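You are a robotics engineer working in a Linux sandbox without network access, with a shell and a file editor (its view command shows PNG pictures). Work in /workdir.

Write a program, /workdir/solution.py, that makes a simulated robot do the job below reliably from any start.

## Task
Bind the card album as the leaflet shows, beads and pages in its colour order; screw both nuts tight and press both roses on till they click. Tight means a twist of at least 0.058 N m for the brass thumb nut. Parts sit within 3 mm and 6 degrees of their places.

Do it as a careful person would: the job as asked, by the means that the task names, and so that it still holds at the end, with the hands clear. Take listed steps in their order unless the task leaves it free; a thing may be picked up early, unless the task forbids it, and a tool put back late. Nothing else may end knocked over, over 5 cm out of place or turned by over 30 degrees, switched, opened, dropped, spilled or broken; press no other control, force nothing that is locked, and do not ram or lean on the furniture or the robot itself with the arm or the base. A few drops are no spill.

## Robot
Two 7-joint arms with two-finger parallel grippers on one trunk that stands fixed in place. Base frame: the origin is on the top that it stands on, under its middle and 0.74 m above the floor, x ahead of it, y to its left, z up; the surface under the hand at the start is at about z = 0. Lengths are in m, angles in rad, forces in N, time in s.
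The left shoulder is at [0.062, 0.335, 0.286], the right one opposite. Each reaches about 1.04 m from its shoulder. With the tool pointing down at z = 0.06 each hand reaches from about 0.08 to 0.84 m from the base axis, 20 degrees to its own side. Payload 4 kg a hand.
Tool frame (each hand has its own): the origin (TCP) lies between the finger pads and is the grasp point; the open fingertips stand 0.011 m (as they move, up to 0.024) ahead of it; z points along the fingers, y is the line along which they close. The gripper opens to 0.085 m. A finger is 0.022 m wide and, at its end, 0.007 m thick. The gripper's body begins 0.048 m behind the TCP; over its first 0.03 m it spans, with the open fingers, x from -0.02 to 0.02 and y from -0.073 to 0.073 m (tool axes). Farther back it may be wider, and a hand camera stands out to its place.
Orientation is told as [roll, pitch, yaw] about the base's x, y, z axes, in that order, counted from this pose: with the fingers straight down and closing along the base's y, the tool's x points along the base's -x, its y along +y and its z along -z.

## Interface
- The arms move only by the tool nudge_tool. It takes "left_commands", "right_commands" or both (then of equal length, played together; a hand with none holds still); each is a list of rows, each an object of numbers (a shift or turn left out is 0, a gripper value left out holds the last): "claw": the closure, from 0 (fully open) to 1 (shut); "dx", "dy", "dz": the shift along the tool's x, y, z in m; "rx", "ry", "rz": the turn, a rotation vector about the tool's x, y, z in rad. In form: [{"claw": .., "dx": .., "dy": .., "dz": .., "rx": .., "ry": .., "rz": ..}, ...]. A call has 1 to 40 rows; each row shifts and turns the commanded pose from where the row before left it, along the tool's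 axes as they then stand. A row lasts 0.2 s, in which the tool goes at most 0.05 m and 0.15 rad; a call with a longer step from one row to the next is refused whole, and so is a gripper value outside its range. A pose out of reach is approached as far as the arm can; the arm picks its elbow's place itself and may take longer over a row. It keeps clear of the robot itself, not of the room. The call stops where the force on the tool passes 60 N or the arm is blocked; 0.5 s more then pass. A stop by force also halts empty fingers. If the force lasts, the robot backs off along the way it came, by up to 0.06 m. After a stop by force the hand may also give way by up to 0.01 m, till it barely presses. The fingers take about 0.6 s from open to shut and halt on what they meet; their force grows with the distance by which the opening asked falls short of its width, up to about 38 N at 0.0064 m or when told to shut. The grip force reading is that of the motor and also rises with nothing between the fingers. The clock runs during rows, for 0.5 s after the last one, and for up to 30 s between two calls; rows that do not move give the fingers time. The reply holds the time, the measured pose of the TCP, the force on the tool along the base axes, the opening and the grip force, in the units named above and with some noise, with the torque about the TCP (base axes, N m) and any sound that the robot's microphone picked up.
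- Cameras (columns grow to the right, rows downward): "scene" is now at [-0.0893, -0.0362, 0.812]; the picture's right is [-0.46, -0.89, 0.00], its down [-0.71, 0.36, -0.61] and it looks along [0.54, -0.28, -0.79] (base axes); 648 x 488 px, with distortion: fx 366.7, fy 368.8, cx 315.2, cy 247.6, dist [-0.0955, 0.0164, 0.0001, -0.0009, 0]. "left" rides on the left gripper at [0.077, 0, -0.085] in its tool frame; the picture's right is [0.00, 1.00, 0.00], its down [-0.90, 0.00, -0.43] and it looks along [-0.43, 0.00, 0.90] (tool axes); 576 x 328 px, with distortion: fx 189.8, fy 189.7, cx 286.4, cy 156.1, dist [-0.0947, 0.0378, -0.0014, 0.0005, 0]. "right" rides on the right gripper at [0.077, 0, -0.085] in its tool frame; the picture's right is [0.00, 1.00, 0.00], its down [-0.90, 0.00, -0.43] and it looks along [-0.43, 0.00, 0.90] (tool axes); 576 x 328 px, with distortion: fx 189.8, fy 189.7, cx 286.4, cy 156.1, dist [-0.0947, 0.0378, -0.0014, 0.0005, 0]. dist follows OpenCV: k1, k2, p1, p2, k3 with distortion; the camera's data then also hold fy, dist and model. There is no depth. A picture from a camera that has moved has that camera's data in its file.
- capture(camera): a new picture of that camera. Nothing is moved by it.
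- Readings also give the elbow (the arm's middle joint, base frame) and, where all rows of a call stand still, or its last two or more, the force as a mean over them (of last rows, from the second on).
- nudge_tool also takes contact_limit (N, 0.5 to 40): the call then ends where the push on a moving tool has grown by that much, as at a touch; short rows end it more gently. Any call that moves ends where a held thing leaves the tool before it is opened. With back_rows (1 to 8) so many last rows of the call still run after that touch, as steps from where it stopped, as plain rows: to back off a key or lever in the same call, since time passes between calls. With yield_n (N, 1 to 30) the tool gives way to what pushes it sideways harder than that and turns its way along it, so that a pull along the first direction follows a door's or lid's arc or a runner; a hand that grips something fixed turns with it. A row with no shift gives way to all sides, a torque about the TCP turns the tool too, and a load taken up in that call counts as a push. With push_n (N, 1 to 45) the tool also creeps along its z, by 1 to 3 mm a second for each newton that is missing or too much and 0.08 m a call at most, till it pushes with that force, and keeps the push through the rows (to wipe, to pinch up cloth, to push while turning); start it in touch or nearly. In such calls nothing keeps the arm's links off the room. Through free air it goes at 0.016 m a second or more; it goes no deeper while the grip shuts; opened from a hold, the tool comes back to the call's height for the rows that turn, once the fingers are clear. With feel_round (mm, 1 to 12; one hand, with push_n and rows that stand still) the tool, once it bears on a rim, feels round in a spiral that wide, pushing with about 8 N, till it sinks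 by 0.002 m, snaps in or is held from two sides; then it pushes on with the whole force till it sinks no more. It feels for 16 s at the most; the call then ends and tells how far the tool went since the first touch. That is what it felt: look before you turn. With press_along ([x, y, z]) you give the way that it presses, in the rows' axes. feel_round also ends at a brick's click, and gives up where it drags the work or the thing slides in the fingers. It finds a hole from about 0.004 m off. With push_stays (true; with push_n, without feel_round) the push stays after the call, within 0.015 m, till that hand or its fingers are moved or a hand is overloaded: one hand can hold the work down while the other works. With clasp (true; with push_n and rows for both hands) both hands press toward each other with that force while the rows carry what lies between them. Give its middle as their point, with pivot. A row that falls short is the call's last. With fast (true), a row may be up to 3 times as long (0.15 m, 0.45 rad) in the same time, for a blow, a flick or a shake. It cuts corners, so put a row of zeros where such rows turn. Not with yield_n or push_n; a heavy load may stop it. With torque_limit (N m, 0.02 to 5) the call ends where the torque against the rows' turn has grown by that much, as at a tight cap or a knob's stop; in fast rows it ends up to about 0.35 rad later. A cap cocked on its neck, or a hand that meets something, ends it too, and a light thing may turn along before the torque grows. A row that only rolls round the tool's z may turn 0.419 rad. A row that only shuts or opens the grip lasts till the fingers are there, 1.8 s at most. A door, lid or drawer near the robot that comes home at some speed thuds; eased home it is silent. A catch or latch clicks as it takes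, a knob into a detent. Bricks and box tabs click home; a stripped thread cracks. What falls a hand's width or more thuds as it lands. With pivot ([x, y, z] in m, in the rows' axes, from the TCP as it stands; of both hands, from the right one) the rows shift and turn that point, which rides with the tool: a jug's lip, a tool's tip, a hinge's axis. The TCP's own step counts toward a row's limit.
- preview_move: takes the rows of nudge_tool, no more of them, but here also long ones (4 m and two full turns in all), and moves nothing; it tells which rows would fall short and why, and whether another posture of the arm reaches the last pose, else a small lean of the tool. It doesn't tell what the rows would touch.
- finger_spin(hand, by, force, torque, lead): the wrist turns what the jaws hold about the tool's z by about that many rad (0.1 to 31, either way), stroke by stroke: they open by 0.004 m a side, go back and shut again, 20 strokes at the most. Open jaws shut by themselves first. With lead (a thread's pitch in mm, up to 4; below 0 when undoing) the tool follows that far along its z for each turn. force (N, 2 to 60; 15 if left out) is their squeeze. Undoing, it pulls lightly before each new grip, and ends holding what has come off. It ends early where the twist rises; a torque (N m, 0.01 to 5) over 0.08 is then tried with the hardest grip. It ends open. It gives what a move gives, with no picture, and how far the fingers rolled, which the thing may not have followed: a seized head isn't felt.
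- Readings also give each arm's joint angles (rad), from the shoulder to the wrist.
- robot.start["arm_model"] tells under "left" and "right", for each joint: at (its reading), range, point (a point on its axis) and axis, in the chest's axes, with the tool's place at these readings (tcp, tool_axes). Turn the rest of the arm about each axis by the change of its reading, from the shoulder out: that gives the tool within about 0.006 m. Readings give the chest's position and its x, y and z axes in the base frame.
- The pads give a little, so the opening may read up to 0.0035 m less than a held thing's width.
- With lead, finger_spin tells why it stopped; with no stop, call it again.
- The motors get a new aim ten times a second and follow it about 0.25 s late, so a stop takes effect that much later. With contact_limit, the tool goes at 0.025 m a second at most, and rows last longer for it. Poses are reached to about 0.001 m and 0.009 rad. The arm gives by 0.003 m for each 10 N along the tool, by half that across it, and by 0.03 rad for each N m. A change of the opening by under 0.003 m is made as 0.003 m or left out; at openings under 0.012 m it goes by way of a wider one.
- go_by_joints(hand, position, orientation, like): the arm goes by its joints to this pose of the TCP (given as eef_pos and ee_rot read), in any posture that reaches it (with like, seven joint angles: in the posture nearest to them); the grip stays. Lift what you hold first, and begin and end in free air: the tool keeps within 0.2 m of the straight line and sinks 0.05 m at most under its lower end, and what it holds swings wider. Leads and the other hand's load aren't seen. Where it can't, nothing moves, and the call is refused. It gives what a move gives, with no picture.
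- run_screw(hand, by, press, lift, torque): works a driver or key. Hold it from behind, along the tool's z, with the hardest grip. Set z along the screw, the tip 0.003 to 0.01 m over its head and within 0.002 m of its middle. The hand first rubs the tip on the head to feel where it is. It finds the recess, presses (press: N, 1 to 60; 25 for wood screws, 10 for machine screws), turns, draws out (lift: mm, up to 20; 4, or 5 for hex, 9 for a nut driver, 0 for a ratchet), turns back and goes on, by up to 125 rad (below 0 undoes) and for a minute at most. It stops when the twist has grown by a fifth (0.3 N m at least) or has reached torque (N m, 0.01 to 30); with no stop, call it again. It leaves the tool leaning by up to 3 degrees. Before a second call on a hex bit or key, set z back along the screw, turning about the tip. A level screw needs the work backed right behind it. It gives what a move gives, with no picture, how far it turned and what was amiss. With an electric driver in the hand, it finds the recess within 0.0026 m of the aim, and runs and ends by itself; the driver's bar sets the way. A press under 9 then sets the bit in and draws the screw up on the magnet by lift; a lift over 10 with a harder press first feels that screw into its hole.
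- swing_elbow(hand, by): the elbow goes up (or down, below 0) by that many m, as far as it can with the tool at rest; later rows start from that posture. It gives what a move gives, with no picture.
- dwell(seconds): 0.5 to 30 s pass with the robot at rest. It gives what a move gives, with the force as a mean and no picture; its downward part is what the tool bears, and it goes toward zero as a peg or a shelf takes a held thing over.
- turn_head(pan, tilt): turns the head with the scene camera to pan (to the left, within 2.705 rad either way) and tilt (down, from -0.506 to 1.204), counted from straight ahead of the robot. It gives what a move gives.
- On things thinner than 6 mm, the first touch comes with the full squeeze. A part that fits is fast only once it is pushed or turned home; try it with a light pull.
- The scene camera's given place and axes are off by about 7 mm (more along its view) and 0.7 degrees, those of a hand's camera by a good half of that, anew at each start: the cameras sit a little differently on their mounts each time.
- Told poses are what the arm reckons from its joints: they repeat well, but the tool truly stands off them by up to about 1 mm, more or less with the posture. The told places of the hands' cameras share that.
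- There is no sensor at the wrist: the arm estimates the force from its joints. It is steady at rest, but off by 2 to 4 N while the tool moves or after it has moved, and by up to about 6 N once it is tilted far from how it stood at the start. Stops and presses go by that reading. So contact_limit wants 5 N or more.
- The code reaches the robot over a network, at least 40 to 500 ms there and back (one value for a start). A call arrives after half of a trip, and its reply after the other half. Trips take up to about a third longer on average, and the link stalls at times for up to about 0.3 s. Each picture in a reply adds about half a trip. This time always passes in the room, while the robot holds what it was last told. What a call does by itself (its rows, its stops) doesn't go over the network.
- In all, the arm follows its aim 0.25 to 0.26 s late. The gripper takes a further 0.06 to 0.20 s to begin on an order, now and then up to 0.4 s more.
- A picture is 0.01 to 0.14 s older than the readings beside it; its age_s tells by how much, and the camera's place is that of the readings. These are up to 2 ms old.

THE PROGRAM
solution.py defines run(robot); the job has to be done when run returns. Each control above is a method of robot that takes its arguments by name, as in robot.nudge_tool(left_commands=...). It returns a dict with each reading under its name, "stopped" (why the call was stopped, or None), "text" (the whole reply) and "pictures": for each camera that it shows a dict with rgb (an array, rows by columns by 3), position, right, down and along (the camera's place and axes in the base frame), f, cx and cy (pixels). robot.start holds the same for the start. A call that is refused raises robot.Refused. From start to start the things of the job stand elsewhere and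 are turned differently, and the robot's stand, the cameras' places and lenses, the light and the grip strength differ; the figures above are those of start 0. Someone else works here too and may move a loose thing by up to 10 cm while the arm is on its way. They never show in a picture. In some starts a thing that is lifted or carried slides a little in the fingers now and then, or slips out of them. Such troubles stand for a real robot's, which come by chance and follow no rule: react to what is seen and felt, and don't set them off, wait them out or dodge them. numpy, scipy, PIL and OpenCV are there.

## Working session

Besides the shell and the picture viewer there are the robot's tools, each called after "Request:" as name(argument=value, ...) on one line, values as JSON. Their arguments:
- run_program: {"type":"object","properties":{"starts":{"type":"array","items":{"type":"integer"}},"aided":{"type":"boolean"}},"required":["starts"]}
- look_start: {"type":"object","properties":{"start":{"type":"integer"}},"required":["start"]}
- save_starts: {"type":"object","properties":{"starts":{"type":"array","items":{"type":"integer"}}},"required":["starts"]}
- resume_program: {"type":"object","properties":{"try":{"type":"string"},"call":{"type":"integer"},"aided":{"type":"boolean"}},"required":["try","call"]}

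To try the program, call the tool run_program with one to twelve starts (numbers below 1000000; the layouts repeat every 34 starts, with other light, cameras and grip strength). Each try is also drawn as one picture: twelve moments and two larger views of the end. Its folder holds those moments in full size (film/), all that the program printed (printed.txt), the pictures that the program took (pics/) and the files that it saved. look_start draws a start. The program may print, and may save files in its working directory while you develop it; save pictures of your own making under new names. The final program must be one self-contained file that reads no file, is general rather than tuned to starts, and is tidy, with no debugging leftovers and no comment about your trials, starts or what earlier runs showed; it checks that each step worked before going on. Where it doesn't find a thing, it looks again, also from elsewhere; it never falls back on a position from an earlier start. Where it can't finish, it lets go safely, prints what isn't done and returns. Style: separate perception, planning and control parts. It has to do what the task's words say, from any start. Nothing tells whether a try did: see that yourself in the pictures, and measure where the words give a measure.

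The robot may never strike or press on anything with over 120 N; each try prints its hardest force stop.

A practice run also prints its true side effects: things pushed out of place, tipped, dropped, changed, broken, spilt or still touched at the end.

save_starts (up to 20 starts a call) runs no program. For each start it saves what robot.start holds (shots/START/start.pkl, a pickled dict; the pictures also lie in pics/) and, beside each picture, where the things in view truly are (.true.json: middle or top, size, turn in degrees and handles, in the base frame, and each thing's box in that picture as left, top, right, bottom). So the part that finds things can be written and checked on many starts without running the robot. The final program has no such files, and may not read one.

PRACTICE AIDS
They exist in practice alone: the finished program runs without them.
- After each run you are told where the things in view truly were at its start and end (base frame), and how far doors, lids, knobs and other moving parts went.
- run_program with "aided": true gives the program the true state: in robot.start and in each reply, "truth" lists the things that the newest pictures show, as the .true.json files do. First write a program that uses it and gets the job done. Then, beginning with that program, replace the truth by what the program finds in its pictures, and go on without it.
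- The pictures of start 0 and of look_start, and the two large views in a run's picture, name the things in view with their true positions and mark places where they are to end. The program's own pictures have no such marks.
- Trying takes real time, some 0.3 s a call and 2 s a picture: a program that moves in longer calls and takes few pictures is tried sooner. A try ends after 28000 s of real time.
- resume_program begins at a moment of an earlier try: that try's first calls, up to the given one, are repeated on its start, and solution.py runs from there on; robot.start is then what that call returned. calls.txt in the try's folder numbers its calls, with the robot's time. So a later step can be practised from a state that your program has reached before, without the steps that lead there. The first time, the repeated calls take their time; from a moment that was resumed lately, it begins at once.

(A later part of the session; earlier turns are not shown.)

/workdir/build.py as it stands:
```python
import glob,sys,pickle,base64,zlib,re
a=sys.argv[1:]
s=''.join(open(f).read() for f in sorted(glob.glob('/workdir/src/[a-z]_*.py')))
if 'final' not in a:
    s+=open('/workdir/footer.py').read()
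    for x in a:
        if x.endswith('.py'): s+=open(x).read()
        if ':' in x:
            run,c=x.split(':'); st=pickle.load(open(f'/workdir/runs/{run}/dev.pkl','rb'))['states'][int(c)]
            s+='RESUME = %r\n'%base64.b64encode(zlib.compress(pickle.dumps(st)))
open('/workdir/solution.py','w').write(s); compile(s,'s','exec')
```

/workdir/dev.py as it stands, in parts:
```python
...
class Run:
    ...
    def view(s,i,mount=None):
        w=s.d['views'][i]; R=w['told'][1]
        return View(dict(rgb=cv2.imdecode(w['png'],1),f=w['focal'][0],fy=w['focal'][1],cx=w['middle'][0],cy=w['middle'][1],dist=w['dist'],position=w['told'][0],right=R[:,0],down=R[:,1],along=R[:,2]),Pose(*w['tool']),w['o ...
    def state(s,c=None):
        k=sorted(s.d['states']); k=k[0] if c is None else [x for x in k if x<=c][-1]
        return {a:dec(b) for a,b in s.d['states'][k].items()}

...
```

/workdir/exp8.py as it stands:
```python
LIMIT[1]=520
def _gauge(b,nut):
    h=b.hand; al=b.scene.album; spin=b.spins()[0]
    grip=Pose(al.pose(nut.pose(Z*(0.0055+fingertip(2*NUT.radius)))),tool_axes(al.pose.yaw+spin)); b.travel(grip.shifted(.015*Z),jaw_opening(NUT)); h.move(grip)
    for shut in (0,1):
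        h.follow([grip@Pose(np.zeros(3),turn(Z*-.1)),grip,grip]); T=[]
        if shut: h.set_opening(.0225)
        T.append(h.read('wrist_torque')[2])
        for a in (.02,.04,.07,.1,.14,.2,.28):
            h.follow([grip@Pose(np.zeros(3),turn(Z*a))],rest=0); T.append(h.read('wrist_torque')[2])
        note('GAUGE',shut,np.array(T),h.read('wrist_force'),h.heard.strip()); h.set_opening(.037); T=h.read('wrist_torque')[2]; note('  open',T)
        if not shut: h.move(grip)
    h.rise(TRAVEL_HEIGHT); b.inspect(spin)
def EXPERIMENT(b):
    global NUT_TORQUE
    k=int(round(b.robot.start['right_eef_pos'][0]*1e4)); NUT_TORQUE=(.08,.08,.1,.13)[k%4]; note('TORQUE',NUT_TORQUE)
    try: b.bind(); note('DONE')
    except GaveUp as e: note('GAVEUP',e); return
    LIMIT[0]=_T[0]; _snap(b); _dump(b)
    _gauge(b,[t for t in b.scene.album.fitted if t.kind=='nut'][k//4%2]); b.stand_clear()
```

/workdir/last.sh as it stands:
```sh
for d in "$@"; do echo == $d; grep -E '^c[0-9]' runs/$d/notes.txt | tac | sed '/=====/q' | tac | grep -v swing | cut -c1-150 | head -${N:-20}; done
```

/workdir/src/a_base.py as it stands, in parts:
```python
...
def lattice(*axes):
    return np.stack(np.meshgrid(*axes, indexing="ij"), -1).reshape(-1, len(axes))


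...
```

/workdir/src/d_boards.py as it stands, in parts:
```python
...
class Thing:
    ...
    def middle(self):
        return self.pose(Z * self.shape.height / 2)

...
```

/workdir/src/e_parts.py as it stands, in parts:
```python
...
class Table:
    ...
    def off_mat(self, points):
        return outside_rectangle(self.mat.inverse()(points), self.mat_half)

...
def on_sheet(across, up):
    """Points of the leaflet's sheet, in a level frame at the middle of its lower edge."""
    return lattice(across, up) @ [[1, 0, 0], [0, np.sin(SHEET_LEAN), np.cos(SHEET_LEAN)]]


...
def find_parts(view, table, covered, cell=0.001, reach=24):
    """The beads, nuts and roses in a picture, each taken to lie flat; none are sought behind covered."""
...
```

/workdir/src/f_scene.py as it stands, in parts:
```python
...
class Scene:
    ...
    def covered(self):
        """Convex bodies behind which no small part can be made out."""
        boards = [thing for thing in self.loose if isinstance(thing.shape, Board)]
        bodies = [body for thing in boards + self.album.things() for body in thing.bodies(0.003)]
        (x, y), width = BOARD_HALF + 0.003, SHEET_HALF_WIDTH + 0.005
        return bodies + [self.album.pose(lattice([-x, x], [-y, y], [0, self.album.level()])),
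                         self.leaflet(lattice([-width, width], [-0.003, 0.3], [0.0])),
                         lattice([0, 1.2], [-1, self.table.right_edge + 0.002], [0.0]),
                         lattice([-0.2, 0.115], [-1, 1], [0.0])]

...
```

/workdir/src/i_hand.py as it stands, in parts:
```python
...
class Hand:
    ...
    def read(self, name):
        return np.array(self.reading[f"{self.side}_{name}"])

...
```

View /workdir/o.png

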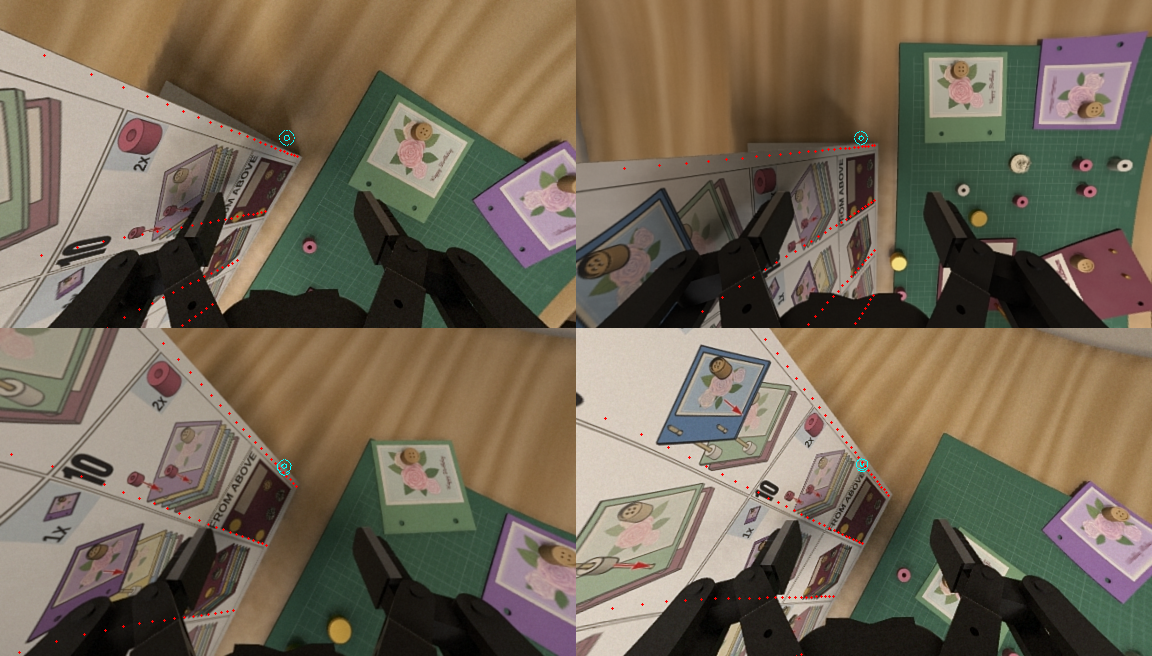

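```bash
cd /workdir && python - <<'E'
p='src/f_scene.py'; s=open(p).read()
s=s.replace("""                         self.leaflet(lattice([-width, width], [-0.003, 0.3], [0.0])),
""","""                         self.leaflet(np.vstack([lattice([-width, width], [-0.003, 0.3], [0.0]),
                                                 on_sheet([-width, width], [0.2])])),
""")
open(p,'w').write(s)
E
cat > t9.py <<'E'
from dev import *
for n in ('018_start324','018_start325','018_start333'):
    r=Run(n); sc=r.state(30)['scene']
    for p in range(8,r.n):
        v=r.view(p)
        if v.camera.p[1]>-0.12:
            f=find_parts(v,sc.table,sc.covered()); print(n,p,[(t.kind,t.middle[:2].round(3).tolist()) for t in f if sc.table.off_mat(t.middle)>-0.015 and t.middle[1]>-.1])
E
python t9.py; python build.py exp8.py
```

```text
018_start324 12 [('pink bead', [0.385, -0.009])]
018_start324 13 [('pink bead', [0.385, -0.01])]
018_start324 14 []
018_start324 21 [('pink bead', [0.708, -0.034])]
018_start324 22 [('pink bead', [0.707, -0.034])]
018_start324 23 []
018_start324 24 []
018_start324 25 []
018_start324 26 []
018_start324 27 []
018_start324 28 []
018_start324 29 []
018_start324 32 []
018_start324 33 []
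018_start324 35 []
018_start324 37 []
018_start324 38 []
018_start324 39 [('white bead', [0.219, -0.075])]
018_start324 40 []
018_start324 43 []
018_start325 12 [('white bead', [0.892, -0.031])]
018_start325 13 [('white bead', [0.892, -0.031])]
018_start325 14 [('nut', [0.591, -0.024])]
018_start325 21 []
018_start325 22 [('nut', [0.593, -0.025]), ('pink bead', [0.533, -0.03])]
018_start325 23 []
018_start325 24 []
018_start325 25 []
018_start325 26 []
018_start325 27 []
018_start325 28 []
018_start325 29 []
018_start325 30 []
018_start325 31 []
018_start325 32 []
018_start325 33 [('nut', [0.595, -0.024])]
018_start333 9 [('pink bead', [0.336, -0.027])]
018_start333 10 [('pink bead', [0.336, -0.027])]
018_start333 11 []
018_start333 12 [('nut', [0.783, -0.039])]
018_start333 13 [('nut', [0.783, -0.038])]
018_start333 14 []
018_start333 15 []
018_start333 16 []
018_start333 17 []
018_start333 18 []
018_start333 19 []
018_start333 24 []
018_start333 25 []
018_start333 27 []
018_start333 28 []
```

Request:
run_program(starts=[358,359,361,362,366,367,368,369,345,351,353,342], aided=true)

```text
start 358: the program ran to its end; ended at 1529 s after 661 calls; force stops 0; side effects: none; picture: runs/019_start358/film.png
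truly, at the start (base frame, m): album back cover middle [0.56, -0.15, 0.044], turned 0.0 degrees; spacer bead middle [0.385, -0.009, 0.008], turned 2.0 degrees; spacer bead middle [0.454, -0.225, 0.011], turned 131.0 degrees; album page middle [0.835, -0.115, 0.012], turned 2.0 degrees; spacer bead middle [0.461, -0.178, 0.011], turned -135.0 degrees; spacer bead middle [0.361, -0.244, 0.011], turned 80.0 degrees; album page middle [0.269, -0.257, 0.012], turned -95.0 degrees; spacer bead middle [0.706, -0.035, 0.011], turned 50.0 degrees; spacer bead middle [0.654, -0.224, 0.011], turned 49.0 degrees; album page middle [0.285, -0.115, 0.012], turned 1.0 degrees; spacer bead middle [0.639, -0.314, 0.011], turned -34.0 degrees; spacer bead middle [0.731, -0.343, 0.011], turned -89.0 degrees; album page middle [0.869, -0.297, 0.012], turned -22.0 degrees; spacer bead middle [0.388, -0.205, 0.011], turned 97.0 degrees; spacer bead middle [0.296, -0.359, 0.011], turned -18.0 degrees; album front cover middle [0.527, -0.329, 0.013], turned 162.0 degrees
truly, at the end (base frame, m): album back cover middle [0.562, -0.15, 0.044], turned -1.0 degrees; spacer bead middle [0.513, -0.113, 0.066], turned 12.0 degrees; spacer bead middle [0.512, -0.113, 0.016], turned 129.0 degrees; album page middle [0.561, -0.15, 0.027], turned -1.0 degrees; spacer bead middle [0.51, -0.185, 0.028], turned -136.0 degrees; spacer bead middle [0.511, -0.185, 0.053], turned 78.0 degrees; album page middle [0.562, -0.15, 0.04], turned -1.0 degrees; spacer bead middle [0.513, -0.114, 0.041], turned 49.0 degrees; spacer bead middle [0.511, -0.185, 0.016], turned 48.0 degrees; album page middle [0.562, -0.15, 0.052], turned -1.0 degrees; spacer bead middle [0.512, -0.113, 0.028], turned -35.0 degrees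; spacer bead middle [0.512, -0.114, 0.053], turned -90.0 degrees; album page middle [0.562, -0.151, 0.065], turned -1.0 degrees; spacer bead middle [0.511, -0.186, 0.041], turned 96.0 degrees; spacer bead middle [0.511, -0.185, 0.066], turned -20.0 degrees; album front cover middle [0.562, -0.15, 0.077], turned -1.0 degrees

start 359: the program ran to its end; ended at 1351 s after 561 calls; force stops 0; side effects: none; picture: runs/019_start359/film.png
truly, at the start (base frame, m): album back cover middle [0.56, -0.15, 0.044], turned 0.0 degrees; spacer bead middle [0.409, -0.105, 0.011], turned 103.0 degrees; spacer bead middle [0.84, -0.367, 0.011], turned -18.0 degrees; album page middle [0.835, -0.116, 0.012], turned 2.0 degrees; spacer bead middle [0.761, -0.334, 0.011], turned -70.0 degrees; spacer bead middle [0.373, -0.18, 0.011], turned 71.0 degrees; album page middle [0.277, -0.296, 0.012], turned 0.0 degrees; spacer bead middle [0.532, -0.03, 0.011], turned -153.0 degrees; spacer bead middle [0.684, -0.207, 0.011], turned -129.0 degrees; album page middle [0.285, -0.115, 0.012], turned 1.0 degrees; spacer bead middle [0.432, -0.187, 0.011], turned 57.0 degrees; album page middle [0.854, -0.281, 0.012], turned 180.0 degrees; spacer bead middle [0.414, -0.345, 0.011], turned -74.0 degrees; spacer bead middle [0.7, -0.305, 0.011], turned -73.0 degrees; album front cover middle [0.559, -0.333, 0.013], turned 25.0 degrees; brass thumb nut middle [0.591, -0.024, 0.013], turned -151.0 degrees
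truly, at the end (base frame, m): album back cover middle [0.557, -0.146, 0.044], turned -2.0 degrees; spacer bead middle [0.506, -0.18, 0.041], turned 101.0 degrees; album page middle [0.558, -0.146, 0.027], turned -2.0 degrees; spacer bead middle [0.506, -0.18, 0.053], turned -81.0 degrees; spacer bead middle [0.509, -0.109, 0.028], turned 65.0 degrees; album page middle [0.558, -0.146, 0.04], turned -2.0 degrees; spacer bead middle [0.506, -0.18, 0.016], turned -156.0 degrees; album page middle [0.558, -0.146, 0.052], turned -2.0 degrees; spacer bead middle [0.506, -0.18, 0.028], turned 55.0 degrees; album page middle [0.557, -0.146, 0.065], turned -1.0 degrees; spacer bead middle [0.508, -0.109, 0.041], turned -71.0 degrees; spacer bead middle [0.507, -0.181, 0.066], turned -71.0 degrees; album front cover middle [0.558, -0.146, 0.077], turned -2.0 degrees; brass thumb nut middle [0.508, -0.109, 0.081], turned 168.0 degrees; brass thumb nut middle [0.506, -0.181, 0.081], turned 43.0 degrees; snap-on rose middle [0.594, -0.182, 0.081], turned -63.0 degrees

start 361: the program ran to its end; ended at 1258 s after 555 calls; force stops 0; side effects: none; picture: runs/019_start361/film.png
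truly, at the start (base frame, m): album back cover middle [0.56, -0.15, 0.044], turned 0.0 degrees; spacer bead middle [0.668, -0.056, 0.011], turned -36.0 degrees; spacer bead middle [0.662, -0.263, 0.011], turned 129.0 degrees; album page middle [0.843, -0.082, 0.012], turned 78.0 degrees; spacer bead middle [0.753, -0.364, 0.011], turned 138.0 degrees; spacer bead middle [0.418, -0.205, 0.011], turned -69.0 degrees; album page middle [0.204, -0.295, 0.012], turned 71.0 degrees; spacer bead middle [0.606, -0.032, 0.011], turned -59.0 degrees; spacer bead middle [0.697, -0.183, 0.011], turned -14.0 degrees; album page middle [0.281, -0.08, 0.012], turned 173.0 degrees; spacer bead middle [0.382, -0.377, 0.011], turned -162.0 degrees; spacer bead middle [0.73, -0.319, 0.011], turned 162.0 degrees; album page middle [0.896, -0.253, 0.012], turned -104.0 degrees; spacer bead middle [0.26, -0.18, 0.011], turned -61.0 degrees; spacer bead middle [0.665, -0.187, 0.011], turned 179.0 degrees; album front cover middle [0.542, -0.332, 0.013], turned -7.0 degrees
truly, at the end (base frame, m): album back cover middle [0.559, -0.146, 0.044], turned -7.0 degrees; spacer bead middle [0.514, -0.104, 0.041], turned -42.0 degrees; spacer bead middle [0.506, -0.176, 0.066], turned 122.0 degrees; album page middle [0.56, -0.147, 0.027], turned -7.0 degrees; spacer bead middle [0.506, -0.176, 0.053], turned 121.0 degrees; spacer bead middle [0.506, -0.177, 0.028], turned -75.0 degrees; album page middle [0.559, -0.146, 0.04], turned -7.0 degrees; spacer bead middle [0.514, -0.105, 0.016], turned -66.0 degrees; album page middle [0.56, -0.146, 0.052], turned -7.0 degrees; spacer bead middle [0.514, -0.105, 0.053], turned -167.0 degrees; spacer bead middle [0.514, -0.105, 0.028], turned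 154.0 degrees; album page middle [0.559, -0.145, 0.065], turned -6.0 degrees; spacer bead middle [0.514, -0.105, 0.066], turned -70.0 degrees; spacer bead middle [0.506, -0.176, 0.016], turned 173.0 degrees; album front cover middle [0.56, -0.146, 0.077], turned -7.0 degrees; brass thumb nut middle [0.505, -0.176, 0.081], turned 17.0 degrees

start 362: the program ran to its end; ended at 710 s after 399 calls; force stops 0; side effects: none; picture: runs/019_start362/film.png
truly, at the start (base frame, m): album back cover middle [0.525, -0.146, 0.044], turned 66.0 degrees; spacer bead middle [0.681, -0.049, 0.011], turned -131.0 degrees; spacer bead middle [0.741, -0.328, 0.011], turned -149.0 degrees; album page middle [0.887, -0.119, 0.012], turned 115.0 degrees; spacer bead middle [0.678, -0.161, 0.011], turned -1.0 degrees; spacer bead middle [0.318, -0.23, 0.011], turned -151.0 degrees; album page middle [0.205, -0.281, 0.012], turned 14.0 degrees; spacer bead middle [0.449, -0.038, 0.011], turned -175.0 degrees; spacer bead middle [0.743, -0.23, 0.011], turned -6.0 degrees; album page middle [0.289, -0.11, 0.012], turned 0.0 degrees; spacer bead middle [0.396, -0.376, 0.011], turned -146.0 degrees; spacer bead middle [0.668, -0.371, 0.011], turned -68.0 degrees; album page middle [0.836, -0.278, 0.012], turned -3.0 degrees; spacer bead middle [0.595, -0.319, 0.011], turned 23.0 degrees; spacer bead middle [0.677, -0.2, 0.011], turned -18.0 degrees; album front cover middle [0.51, -0.334, 0.013], turned 90.0 degrees
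truly, at the end (base frame, m): album back cover middle [0.525, -0.148, 0.044], turned 66.0 degrees; spacer bead middle [0.538, -0.209, 0.041], turned -104.0 degrees; spacer bead middle [0.741, -0.328, 0.011], turned -149.0 degrees; album page middle [0.525, -0.149, 0.027], turned 66.0 degrees; spacer bead middle [0.472, -0.179, 0.028], turned -155.0 degrees; album page middle [0.525, -0.149, 0.04], turned 66.0 degrees; spacer bead middle [0.472, -0.18, 0.016], turned -162.0 degrees; spacer bead middle [0.743, -0.23, 0.011], turned -6.0 degrees; album page middle [0.526, -0.148, 0.052], turned 66.0 degrees; spacer bead middle [0.453, -0.223, 0.011], turned 173.0 degrees; spacer bead middle [0.538, -0.208, 0.053], turned -87.0 degrees; album page middle [0.836, -0.278, 0.012], turned -3.0 degrees; spacer bead middle [0.472, -0.18, 0.041], turned 69.0 degrees; spacer bead middle [0.539, -0.208, 0.016], turned -21.0 degrees; album front cover middle [0.51, -0.334, 0.013], turned 90.0 degrees; brass thumb nut middle [0.638, -0.048, 0.013], turned 157.0 degrees

start 366: the program ran to its end; ended at 1230 s after 554 calls; force stops 0; side effects: none; picture: runs/019_start366/film.png
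truly, at the start (base frame, m): album back cover middle [0.557, -0.148, 0.044], turned 2.0 degrees; spacer bead middle [0.324, -0.025, 0.011], turned -163.0 degrees; spacer bead middle [0.718, -0.37, 0.011], turned -65.0 degrees; album page middle [0.891, -0.075, 0.012], turned -152.0 degrees; spacer bead middle [0.781, -0.35, 0.011], turned 97.0 degrees; spacer bead middle [0.389, -0.223, 0.011], turned 2.0 degrees; album page middle [0.256, -0.298, 0.012], turned -31.0 degrees; spacer bead middle [0.372, -0.024, 0.011], turned 4.0 degrees; spacer bead middle [0.673, -0.239, 0.011], turned 90.0 degrees; album page middle [0.281, -0.121, 0.012], turned 3.0 degrees; spacer bead middle [0.711, -0.207, 0.011], turned -169.0 degrees; spacer bead middle [0.676, -0.374, 0.011], turned 153.0 degrees; album page middle [0.901, -0.275, 0.012], turned -61.0 degrees; spacer bead middle [0.388, -0.163, 0.011], turned 2.0 degrees; spacer bead middle [0.377, -0.353, 0.011], turned 106.0 degrees; album front cover middle [0.562, -0.308, 0.013], turned 3.0 degrees
truly, at the end (base frame, m): album back cover middle [0.547, -0.148, 0.044], turned -14.0 degrees; spacer bead middle [0.49, -0.172, 0.066], turned -173.0 degrees; spacer bead middle [0.507, -0.102, 0.066], turned -79.0 degrees; album page middle [0.547, -0.148, 0.027], turned -14.0 degrees; spacer bead middle [0.49, -0.171, 0.053], turned 84.0 degrees; spacer bead middle [0.507, -0.102, 0.028], turned -11.0 degrees; album page middle [0.547, -0.148, 0.04], turned -14.0 degrees; spacer bead middle [0.506, -0.101, 0.041], turned -10.0 degrees; spacer bead middle [0.49, -0.172, 0.016], turned 76.0 degrees; album page middle [0.547, -0.148, 0.052], turned -14.0 degrees; spacer bead middle [0.507, -0.101, 0.053], turned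 142.0 degrees; album page middle [0.547, -0.148, 0.065], turned -14.0 degrees; spacer bead middle [0.507, -0.101, 0.016], turned -12.0 degrees; spacer bead middle [0.49, -0.171, 0.041], turned 93.0 degrees; album front cover middle [0.548, -0.149, 0.077], turned -13.0 degrees; brass thumb nut middle [0.507, -0.102, 0.081], turned 11.0 degrees

start 367: the program ran to its end; ended at 1084 s after 542 calls; force stops 0; side effects: none; picture: runs/019_start367/film.png
truly, at the start (base frame, m): album back cover middle [0.572, -0.155, 0.044], turned 0.0 degrees; spacer bead middle [0.464, -0.055, 0.011], turned 32.0 degrees; spacer bead middle [0.717, -0.257, 0.011], turned -31.0 degrees; album page middle [0.893, -0.11, 0.012], turned 31.0 degrees; spacer bead middle [0.739, -0.197, 0.011], turned 85.0 degrees; spacer bead middle [0.48, -0.288, 0.011], turned -73.0 degrees; album page middle [0.277, -0.342, 0.012], turned 93.0 degrees; spacer bead middle [0.335, -0.026, 0.011], turned -86.0 degrees; spacer bead middle [0.672, -0.274, 0.011], turned -105.0 degrees; album page middle [0.309, -0.161, 0.012], turned 26.0 degrees; spacer bead middle [0.68, -0.235, 0.011], turned 162.0 degrees; spacer bead middle [0.668, -0.323, 0.011], turned 126.0 degrees; album page middle [0.847, -0.28, 0.012], turned -2.0 degrees; spacer bead middle [0.413, -0.346, 0.011], turned -115.0 degrees; spacer bead middle [0.66, -0.375, 0.011], turned -100.0 degrees; album front cover middle [0.572, -0.315, 0.013], turned 1.0 degrees
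truly, at the end (base frame, m): album back cover middle [0.57, -0.155, 0.044], turned -2.0 degrees; spacer bead middle [0.52, -0.189, 0.016], turned 30.0 degrees; album page middle [0.571, -0.155, 0.027], turned -2.0 degrees; spacer bead middle [0.522, -0.117, 0.028], turned -74.0 degrees; album page middle [0.57, -0.154, 0.04], turned -2.0 degrees; spacer bead middle [0.522, -0.117, 0.066], turned -88.0 degrees; spacer bead middle [0.522, -0.117, 0.016], turned -98.0 degrees; album page middle [0.57, -0.154, 0.052], turned -2.0 degrees; spacer bead middle [0.522, -0.117, 0.053], turned 123.0 degrees; album page middle [0.571, -0.154, 0.065], turned -2.0 degrees; spacer bead middle [0.52, -0.189, 0.066], turned -114.0 degrees; spacer bead middle [0.522, -0.117, 0.041], turned -102.0 degrees; album front cover middle [0.571, -0.155, 0.077], turned -2.0 degrees; brass thumb nut middle [0.519, -0.189, 0.081], turned 1.0 degrees; brass thumb nut middle [0.522, -0.117, 0.081], turned 50.0 degrees; snap-on rose middle [0.606, -0.191, 0.081], turned -96.0 degrees

start 368: the program ran to its end; ended at 1130 s after 514 calls; force stops 0; side effects: none; picture: runs/019_start368/film.png
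truly, at the start (base frame, m): album back cover middle [0.532, -0.149, 0.044], turned -76.0 degrees; spacer bead middle [0.68, -0.027, 0.011], turned 161.0 degrees; spacer bead middle [0.679, -0.163, 0.011], turned -79.0 degrees; album page middle [0.876, -0.063, 0.012], turned -17.0 degrees; spacer bead middle [0.436, -0.206, 0.011], turned -11.0 degrees; spacer bead middle [0.678, -0.323, 0.011], turned 70.0 degrees; album page middle [0.242, -0.34, 0.012], turned 100.0 degrees; spacer bead middle [0.531, -0.03, 0.011], turned 60.0 degrees; spacer bead middle [0.721, -0.237, 0.011], turned -169.0 degrees; album page middle [0.274, -0.116, 0.012], turned 1.0 degrees; spacer bead middle [0.677, -0.221, 0.011], turned -54.0 degrees; spacer bead middle [0.355, -0.36, 0.011], turned -92.0 degrees; album page middle [0.865, -0.299, 0.012], turned -21.0 degrees; spacer bead middle [0.462, -0.379, 0.011], turned -26.0 degrees; spacer bead middle [0.451, -0.249, 0.011], turned 12.0 degrees; album front cover middle [0.577, -0.32, 0.013], turned 15.0 degrees
truly, at the end (base frame, m): album back cover middle [0.534, -0.148, 0.044], turned -82.0 degrees; spacer bead middle [0.563, -0.093, 0.041], turned 31.0 degrees; album page middle [0.534, -0.148, 0.027], turned -82.0 degrees; spacer bead middle [0.492, -0.103, 0.028], turned -14.0 degrees; spacer bead middle [0.492, -0.104, 0.053], turned 69.0 degrees; album page middle [0.535, -0.148, 0.04], turned -82.0 degrees; spacer bead middle [0.492, -0.103, 0.016], turned -13.0 degrees; spacer bead middle [0.492, -0.104, 0.066], turned -171.0 degrees; album page middle [0.535, -0.148, 0.052], turned -82.0 degrees; spacer bead middle [0.563, -0.094, 0.028], turned -57.0 degrees; spacer bead middle [0.564, -0.094, 0.053],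 turned -95.0 degrees; album page middle [0.535, -0.148, 0.065], turned -82.0 degrees; spacer bead middle [0.563, -0.094, 0.066], turned -27.0 degrees; spacer bead middle [0.564, -0.094, 0.016], turned 8.0 degrees; album front cover middle [0.535, -0.148, 0.077], turned -82.0 degrees; brass thumb nut middle [0.492, -0.103, 0.081], turned -147.0 degrees

start 369: the program ran to its end; ended at 1134 s after 533 calls; force stops 0; side effects: none; picture: runs/019_start369/film.png
truly, at the start (base frame, m): album back cover middle [0.581, -0.153, 0.044], turned -90.0 degrees; spacer bead middle [0.462, -0.125, 0.011], turned -93.0 degrees; spacer bead middle [0.71, -0.207, 0.011], turned -178.0 degrees; album page middle [0.865, -0.087, 0.012], turned 67.0 degrees; spacer bead middle [0.741, -0.169, 0.011], turned -148.0 degrees; spacer bead middle [0.353, -0.264, 0.011], turned -163.0 degrees; album page middle [0.207, -0.284, 0.012], turned 41.0 degrees; spacer bead middle [0.481, -0.065, 0.011], turned -153.0 degrees; spacer bead middle [0.739, -0.347, 0.011], turned -168.0 degrees; album page middle [0.285, -0.115, 0.012], turned 1.0 degrees; spacer bead middle [0.377, -0.202, 0.011], turned 44.0 degrees; spacer bead middle [0.667, -0.266, 0.011], turned 2.0 degrees; album page middle [0.835, -0.275, 0.012], turned -2.0 degrees; spacer bead middle [0.396, -0.256, 0.011], turned -160.0 degrees; spacer bead middle [0.466, -0.195, 0.011], turned -118.0 degrees; album front cover middle [0.56, -0.31, 0.013], turned 1.0 degrees
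truly, at the end (base frame, m): album back cover middle [0.585, -0.143, 0.044], turned -94.0 degrees; spacer bead middle [0.553, -0.092, 0.016], turned -98.0 degrees; spacer bead middle [0.624, -0.096, 0.041], turned 179.0 degrees; album page middle [0.585, -0.143, 0.027], turned -94.0 degrees; spacer bead middle [0.624, -0.096, 0.053], turned -162.0 degrees; album page middle [0.585, -0.144, 0.04], turned -94.0 degrees; spacer bead middle [0.552, -0.091, 0.041], turned -161.0 degrees; spacer bead middle [0.624, -0.096, 0.066], turned -171.0 degrees; album page middle [0.586, -0.143, 0.052], turned -93.0 degrees; spacer bead middle [0.552, -0.091, 0.053], turned 41.0 degrees; spacer bead middle [0.553, -0.092, 0.028], turned 19.0 degrees; album page middle [0.586, -0.143, 0.065], turned -94.0 degrees; spacer bead middle [0.553, -0.091, 0.066], turned -162.0 degrees; spacer bead middle [0.625, -0.096, 0.016], turned -116.0 degrees; album front cover middle [0.586, -0.144, 0.077], turned -93.0 degrees; brass thumb nut middle [0.624, -0.096, 0.081], turned -43.0 degrees

start 345: the program ran to its end; ended at 1092 s after 532 calls; force stops 0; side effects: none; picture: runs/019_start345/film.png
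truly, at the start (base frame, m): album back cover middle [0.56, -0.15, 0.044], turned 0.0 degrees; spacer bead middle [0.4, -0.069, 0.011], turned 173.0 degrees; spacer bead middle [0.707, -0.166, 0.011], turned -8.0 degrees; album page middle [0.863, -0.101, 0.012], turned -149.0 degrees; spacer bead middle [0.699, -0.23, 0.011], turned 83.0 degrees; spacer bead middle [0.46, -0.281, 0.011], turned -82.0 degrees; album page middle [0.299, -0.326, 0.012], turned -34.0 degrees; spacer bead middle [0.445, -0.107, 0.011], turned -13.0 degrees; spacer bead middle [0.651, -0.197, 0.011], turned 148.0 degrees; album page middle [0.285, -0.115, 0.012], turned 1.0 degrees; spacer bead middle [0.671, -0.313, 0.011], turned 153.0 degrees; spacer bead middle [0.688, -0.271, 0.011], turned -60.0 degrees; album page middle [0.835, -0.275, 0.012], turned -2.0 degrees; spacer bead middle [0.454, -0.223, 0.011], turned -160.0 degrees; spacer bead middle [0.411, -0.385, 0.009], turned 93.0 degrees; album front cover middle [0.56, -0.31, 0.013], turned 1.0 degrees
truly, at the end (base frame, m): album back cover middle [0.564, -0.151, 0.044], turned -9.0 degrees; spacer bead middle [0.509, -0.179, 0.066], turned 164.0 degrees; album page middle [0.564, -0.151, 0.027], turned -9.0 degrees; spacer bead middle [0.509, -0.179, 0.028], turned 73.0 degrees; spacer bead middle [0.52, -0.108, 0.028], turned -90.0 degrees; album page middle [0.564, -0.151, 0.04], turned -9.0 degrees; spacer bead middle [0.52, -0.108, 0.016], turned -23.0 degrees; spacer bead middle [0.509, -0.179, 0.016], turned 141.0 degrees; album page middle [0.563, -0.151, 0.052], turned -9.0 degrees; spacer bead middle [0.52, -0.108, 0.053], turned 151.0 degrees; spacer bead middle [0.509, -0.179, 0.053], turned -73.0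 degrees; album page middle [0.564, -0.151, 0.065], turned -9.0 degrees; spacer bead middle [0.52, -0.108, 0.041], turned -165.0 degrees; spacer bead middle [0.52, -0.108, 0.066], turned 58.0 degrees; album front cover middle [0.564, -0.151, 0.077], turned -9.0 degrees; brass thumb nut middle [0.509, -0.179, 0.081], turned -39.0 degrees

start 351: the program ran to its end; ended at 1265 s after 578 calls; force stops 0; side effects: none; picture: runs/019_start351/film.png
truly, at the start (base frame, m): album back cover middle [0.534, -0.17, 0.044], turned -92.0 degrees; spacer bead middle [0.438, -0.135, 0.011], turned -40.0 degrees; spacer bead middle [0.847, -0.359, 0.011], turned 99.0 degrees; album page middle [0.809, -0.085, 0.012], turned 4.0 degrees; spacer bead middle [0.735, -0.259, 0.011], turned 157.0 degrees; spacer bead middle [0.435, -0.386, 0.011], turned 68.0 degrees; album page middle [0.291, -0.341, 0.012], turned -95.0 degrees; spacer bead middle [0.472, -0.075, 0.011], turned 49.0 degrees; spacer bead middle [0.647, -0.389, 0.008], turned -7.0 degrees; album page middle [0.269, -0.129, 0.012], turned 3.0 degrees; spacer bead middle [0.416, -0.347, 0.011], turned -105.0 degrees; spacer bead middle [0.434, -0.288, 0.011], turned 162.0 degrees; album page middle [0.824, -0.271, 0.012], turned 0.0 degrees; spacer bead middle [0.334, -0.224, 0.011], turned 151.0 degrees; spacer bead middle [0.646, -0.287, 0.011], turned 122.0 degrees; album front cover middle [0.55, -0.315, 0.013], turned 3.0 degrees
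truly, at the end (base frame, m): album back cover middle [0.528, -0.168, 0.044], turned -116.0 degrees; spacer bead middle [0.518, -0.107, 0.016], turned -66.0 degrees; spacer bead middle [0.517, -0.108, 0.066], turned 75.0 degrees; album page middle [0.528, -0.168, 0.027], turned -116.0 degrees; spacer bead middle [0.517, -0.107, 0.053], turned 133.0 degrees; spacer bead middle [0.582, -0.139, 0.053], turned 52.0 degrees; album page middle [0.528, -0.168, 0.04], turned -116.0 degrees; spacer bead middle [0.582, -0.138, 0.016], turned 24.0 degrees; spacer bead middle [0.582, -0.139, 0.066], turned -45.0 degrees; album page middle [0.528, -0.168, 0.052], turned -116.0 degrees; spacer bead middle [0.582, -0.139, 0.028], turned -132.0 degrees; spacer bead middle [0.517, -0.108, 0.028], turned 135.0 degrees; album page middle [0.528, -0.168, 0.065], turned -116.0 degrees; spacer bead middle [0.582, -0.139, 0.041], turned 127.0 degrees; spacer bead middle [0.517, -0.107, 0.041], turned 96.0 degrees; album front cover middle [0.528, -0.168, 0.077], turned -116.0 degrees

start 353: the program ran to its end; ended at 1104 s after 550 calls; force stops 0; side effects: none; picture: runs/019_start353/film.png
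truly, at the start (base frame, m): album back cover middle [0.56, -0.15, 0.044], turned 0.0 degrees; spacer bead middle [0.441, -0.026, 0.011], turned -58.0 degrees; spacer bead middle [0.452, -0.279, 0.011], turned 109.0 degrees; album page middle [0.9, -0.068, 0.012], turned 97.0 degrees; spacer bead middle [0.734, -0.359, 0.011], turned -88.0 degrees; spacer bead middle [0.376, -0.233, 0.011], turned 24.0 degrees; album page middle [0.21, -0.296, 0.012], turned 41.0 degrees; spacer bead middle [0.674, -0.05, 0.011], turned -76.0 degrees; spacer bead middle [0.795, -0.376, 0.011], turned -36.0 degrees; album page middle [0.285, -0.115, 0.012], turned 1.0 degrees; spacer bead middle [0.44, -0.16, 0.011], turned 0.0 degrees; spacer bead middle [0.408, -0.276, 0.011], turned 1.0 degrees; album page middle [0.847, -0.252, 0.012], turned -1.0 degrees; spacer bead middle [0.39, -0.16, 0.011], turned 0.0 degrees; spacer bead middle [0.341, -0.218, 0.011], turned 14.0 degrees; album front cover middle [0.56, -0.31, 0.013], turned 1.0 degrees
truly, at the end (base frame, m): album back cover middle [0.558, -0.146, 0.044], turned -1.0 degrees; spacer bead middle [0.508, -0.109, 0.041], turned -58.0 degrees; spacer bead middle [0.509, -0.108, 0.016], turned 110.0 degrees; album page middle [0.558, -0.146, 0.027], turned -1.0 degrees; spacer bead middle [0.509, -0.108, 0.053], turned -89.0 degrees; spacer bead middle [0.507, -0.18, 0.053], turned 21.0 degrees; album page middle [0.558, -0.145, 0.04], turned -1.0 degrees; spacer bead middle [0.507, -0.18, 0.016], turned -77.0 degrees; spacer bead middle [0.508, -0.109, 0.066], turned -36.0 degrees; album page middle [0.558, -0.145, 0.052], turned -1.0 degrees; spacer bead middle [0.507, -0.18, 0.028], turned -23.0 degrees; spacer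 bead middle [0.509, -0.109, 0.028], turned 0.0 degrees; album page middle [0.558, -0.145, 0.065], turned -1.0 degrees; spacer bead middle [0.507, -0.181, 0.041], turned -1.0 degrees; spacer bead middle [0.507, -0.181, 0.066], turned 13.0 degrees; album front cover middle [0.558, -0.146, 0.077], turned -1.0 degrees

start 342: the program ran to its end; ended at 1274 s after 598 calls; force stops 0; side effects: none; picture: runs/019_start342/film.png
truly, at the start (base frame, m): album back cover middle [0.524, -0.153, 0.044], turned 109.0 degrees; spacer bead middle [0.349, -0.021, 0.009], turned 61.0 degrees; spacer bead middle [0.746, -0.231, 0.011], turned 148.0 degrees; album page middle [0.886, -0.107, 0.012], turned -86.0 degrees; spacer bead middle [0.707, -0.369, 0.011], turned -169.0 degrees; spacer bead middle [0.364, -0.316, 0.011], turned 54.0 degrees; album page middle [0.272, -0.282, 0.012], turned -96.0 degrees; spacer bead middle [0.446, -0.012, 0.008], turned -5.0 degrees; spacer bead middle [0.673, -0.252, 0.011], turned -75.0 degrees; album page middle [0.295, -0.121, 0.012], turned 2.0 degrees; spacer bead middle [0.606, -0.322, 0.011], turned -165.0 degrees; spacer bead middle [0.743, -0.371, 0.011], turned -89.0 degrees; album page middle [0.881, -0.279, 0.012], turned -144.0 degrees; spacer bead middle [0.363, -0.216, 0.011], turned -110.0 degrees; spacer bead middle [0.352, -0.384, 0.011], turned -108.0 degrees; album front cover middle [0.511, -0.327, 0.013], turned -168.0 degrees
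truly, at the end (base frame, m): album back cover middle [0.534, -0.152, 0.044], turned 102.0 degrees; spacer bead middle [0.51, -0.209, 0.041], turned 50.0 degrees; spacer bead middle [0.51, -0.209, 0.016], turned 141.0 degrees; album page middle [0.534, -0.152, 0.027], turned 102.0 degrees; spacer bead middle [0.58, -0.193, 0.053], turned 152.0 degrees; spacer bead middle [0.51, -0.209, 0.028], turned 46.0 degrees; album page middle [0.535, -0.152, 0.04], turned 102.0 degrees; spacer bead middle [0.58, -0.193, 0.066], turned 50.0 degrees; spacer bead middle [0.58, -0.193, 0.041], turned -135.0 degrees; album page middle [0.535, -0.152, 0.052], turned 102.0 degrees; spacer bead middle [0.58, -0.194, 0.028], turned -163.0 degrees; spacer bead middle [0.51, -0.209, 0.053], turned -100.0 degrees; album page middle [0.534, -0.153, 0.065], turned 103.0 degrees; spacer bead middle [0.58, -0.194, 0.016], turned -117.0 degrees; spacer bead middle [0.51, -0.208, 0.066], turned -106.0 degrees; album front cover middle [0.535, -0.152, 0.077], turned 102.0 degrees
```

```bash
cd /workdir; for d in runs/019_*; do echo == $d; grep -E 'TORQUE|twist |seated nut|seated rose|GAUGE|  open|DONE|GAVEUP|lost|fell|refused|search|missed|caught|Error|nut touch' $d/notes.txt | grep -v 'stop: ' | cut -c1-150 | wc -l;  grep -E 'TORQUE|DONE|GAVEUP|lost|fell|refused|search|missed|caught|Error' $d/notes.txt | cut -c1-140; done
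```

```text
== runs/019_start342
38
c0 p-1 t0 TORQUE 0.080
c572 p127 t1249 DONE
== runs/019_start345
35
c0 p-1 t0 TORQUE 0.080
c506 p121 t1063 DONE
== runs/019_start351
37
c0 p-1 t0 TORQUE 0.100
c121 p32 t219 missed the tips [ 0.3312  0.59   -0.1304]
c362 p88 t609 missed the tips [ 0.6918  0.3742 -0.6921]
c445 p107 t898 search
c552 p134 t1233 DONE
== runs/019_start353
36
c0 p-1 t0 TORQUE 0.080
c78 p20 t136 lost green page [ 0.6897 -0.1615  0.1293]
c78 p20 t136 search
c524 p128 t1079 DONE
== runs/019_start358
42
c0 p-1 t0 TORQUE 0.080
c148 p38 t284 lost blue page [ 0.2762 -0.2939  0.1296]
c148 p38 t284 search
c295 p78 t548 missed the tips [ 0.3713  0.3243 -0.5716]
c315 p82 t584 lost purple page [ 0.7424 -0.2533  0.1299]
c315 p82 t584 search
c456 p119 t856 lost nut [ 0.4495 -0.1022  0.1302]
c456 p119 t856 search
c530 p138 t1148 search
c635 p164 t1493 DONE
== runs/019_start359
34
c0 p-1 t0 TORQUE 0.080
c535 p124 t1316 DONE
== runs/019_start361
35
c0 p-1 t0 TORQUE 0.130
c240 p59 t445 fell short [ 1.43 -1.02  2.91] [-0.     -0.007  -0.0022] [-0.36  1.05 -1.32  1.65  1.07  1.31  1.99] [-0.35  1.04 -1.3   1.63 
c529 p123 t1226 DONE
== runs/019_start362
6
c0 p-1 t0 TORQUE 0.100
c157 p40 t294 lost blue page [ 0.2372 -0.2608  0.1294]
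c157 p40 t294 search
c255 p66 t487 lost yellow page [ 0.3267 -0.0976  0.1305]
c255 p66 t487 search
c399 p106 t710 GAVEUP the white bead could not be fitted
== runs/019_start366
34
c0 p-1 t0 TORQUE 0.100
c528 p125 t1196 DONE
== runs/019_start367
36
c0 p-1 t0 TORQUE 0.080
c346 p86 t520 lost front cover [ 0.6081 -0.3034  0.1302]
c346 p86 t520 search
c516 p128 t1058 DONE
== runs/019_start368
35
c0 p-1 t0 TORQUE 0.080
c488 p118 t1100 DONE
== runs/019_start369
36
c0 p-1 t0 TORQUE 0.080
c244 p63 t397 missed the tips [ 0.54 -0.29 -1.56]
c268 p68 t432 missed the tips [ 0.41 -0.14 -2.43]
c507 p122 t1105 DONE
```

```bash
cd /workdir && N=40 bash last.sh 019_start362
```

```text
== 019_start362
c313 p84 t588 ===== white bead 1
c315 p85 t591 examined white bead [ 0.3961 -0.3767  0.006 ] 0.000 0.847
c315 p85 t591 bring near white bead 70.000 0.000
c317 p86 t594 hover [-0.0344  0.7407 -0.0016] 0.777 1.000
c317 p86 t594 flank [ 0.16 -0.2 ]
c319 p86 t598 gripped 0.017 [-0.43 -0.   25.52] [-0.43  0.17 25.52]
c322 p86 t603   stop: nudge_tool stopped in row 4 (right hand): the force on the tool changed by as muc [0.392, -0.341, 0.0322] [0.5, -1.4, 2.0]
c326 p87 t608 examined white bead [ 0.3931 -0.3417  0.006 ] 0.000 0.856
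c328 p88 t611 hover [-0.0937  0.9367  0.0001] 0.811 1.000
c328 p88 t611 flank [ 0.03 -0.18]
c330 p88 t614 gripped 0.016 [-0.07 -0.   25.72] [-0.07 -0.08 25.72]
c333 p89 t618 held [0.116  0.7644 0.5088] [ 0.  0. -0.] 0.568
c333 p89 t618 posts 0.335 [0. 0. 0. 0.]
c339 p90 t627 album True [0.2374 0.0063 0.    ] 0.047 0.633
c341 p91 t629 examined white bead [ 0.4546 -0.2238  0.006 ] 0.000 0.904
c343 p92 t631 hover [-0.2807  0.6145 -0.0212] 0.761 1.000
c343 p92 t631 flank [ 0.01 -0.14]
c345 p92 t635 gripped 0.017 [-0.27 -0.   25.02] [-0.27 -0.4  25.02]
c348 p93 t638 held [-0.0899  0.2964  0.3856] [0. 0. 0.] 0.633
c348 p93 t638 posts 0.316 [0. 0. 0. 0.]
c354 p94 t647 album True [ 0.1042 -0.1194  0.    ] -0.056 0.617
c356 p95 t649 examined white bead [ 0.4539 -0.223   0.006 ] 0.000 0.899
c358 p96 t651 hover [-0.0925  0.8358 -0.0062] 0.789 1.000
c358 p96 t651 flank [-0.01 -0.14]
c360 p96 t655 gripped 0.017 [-0.29 -0.   25.8 ] [-0.29  0.66 25.8 ]
c363 p97 t658 held [0.0355 0.3432 0.5237] [-0.  0. -0.] 0.625
c363 p97 t658 posts 0.305 [0. 0. 0. 0.]
c369 p98 t667 album True [-0.0845 -0.1688  0.    ] -0.075 0.626
c371 p99 t670 examined white bead [ 0.4539 -0.223   0.006 ] 0.000 0.907
c373 p100 t672 hover [ 0.273   0.464  -0.0022] 0.778 1.000
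c373 p100 t672 flank [ 0.   -0.14]
c375 p100 t676 gripped 0.017 [-0.62 -0.   26.43] [-0.62 -0.03 26.43]
c378 p101 t679 held [0.0304 0.4913 0.5442] [0. 0. 0.] 0.588
c378 p101 t679 posts 0.305 [0. 0. 0. 0.]
c384 p102 t688 album True [-0.173   0.2448  0.    ] 0.059 0.598
c386 p103 t690 examined white bead [ 0.4545 -0.2233  0.006 ] 0.000 0.882
c388 p104 t692 hover [-0.3096  0.6818 -0.0061] 0.780 1.000
c388 p104 t692 flank [ 0.01 -0.15]
c390 p104 t696 gripped 0.016 [-0.08 -0.   25.92] [-0.08 -0.5  25.92]
c393 p105 t701 held [0.0137 0.4799 0.4662] [0. 0. 0.] 0.561
```

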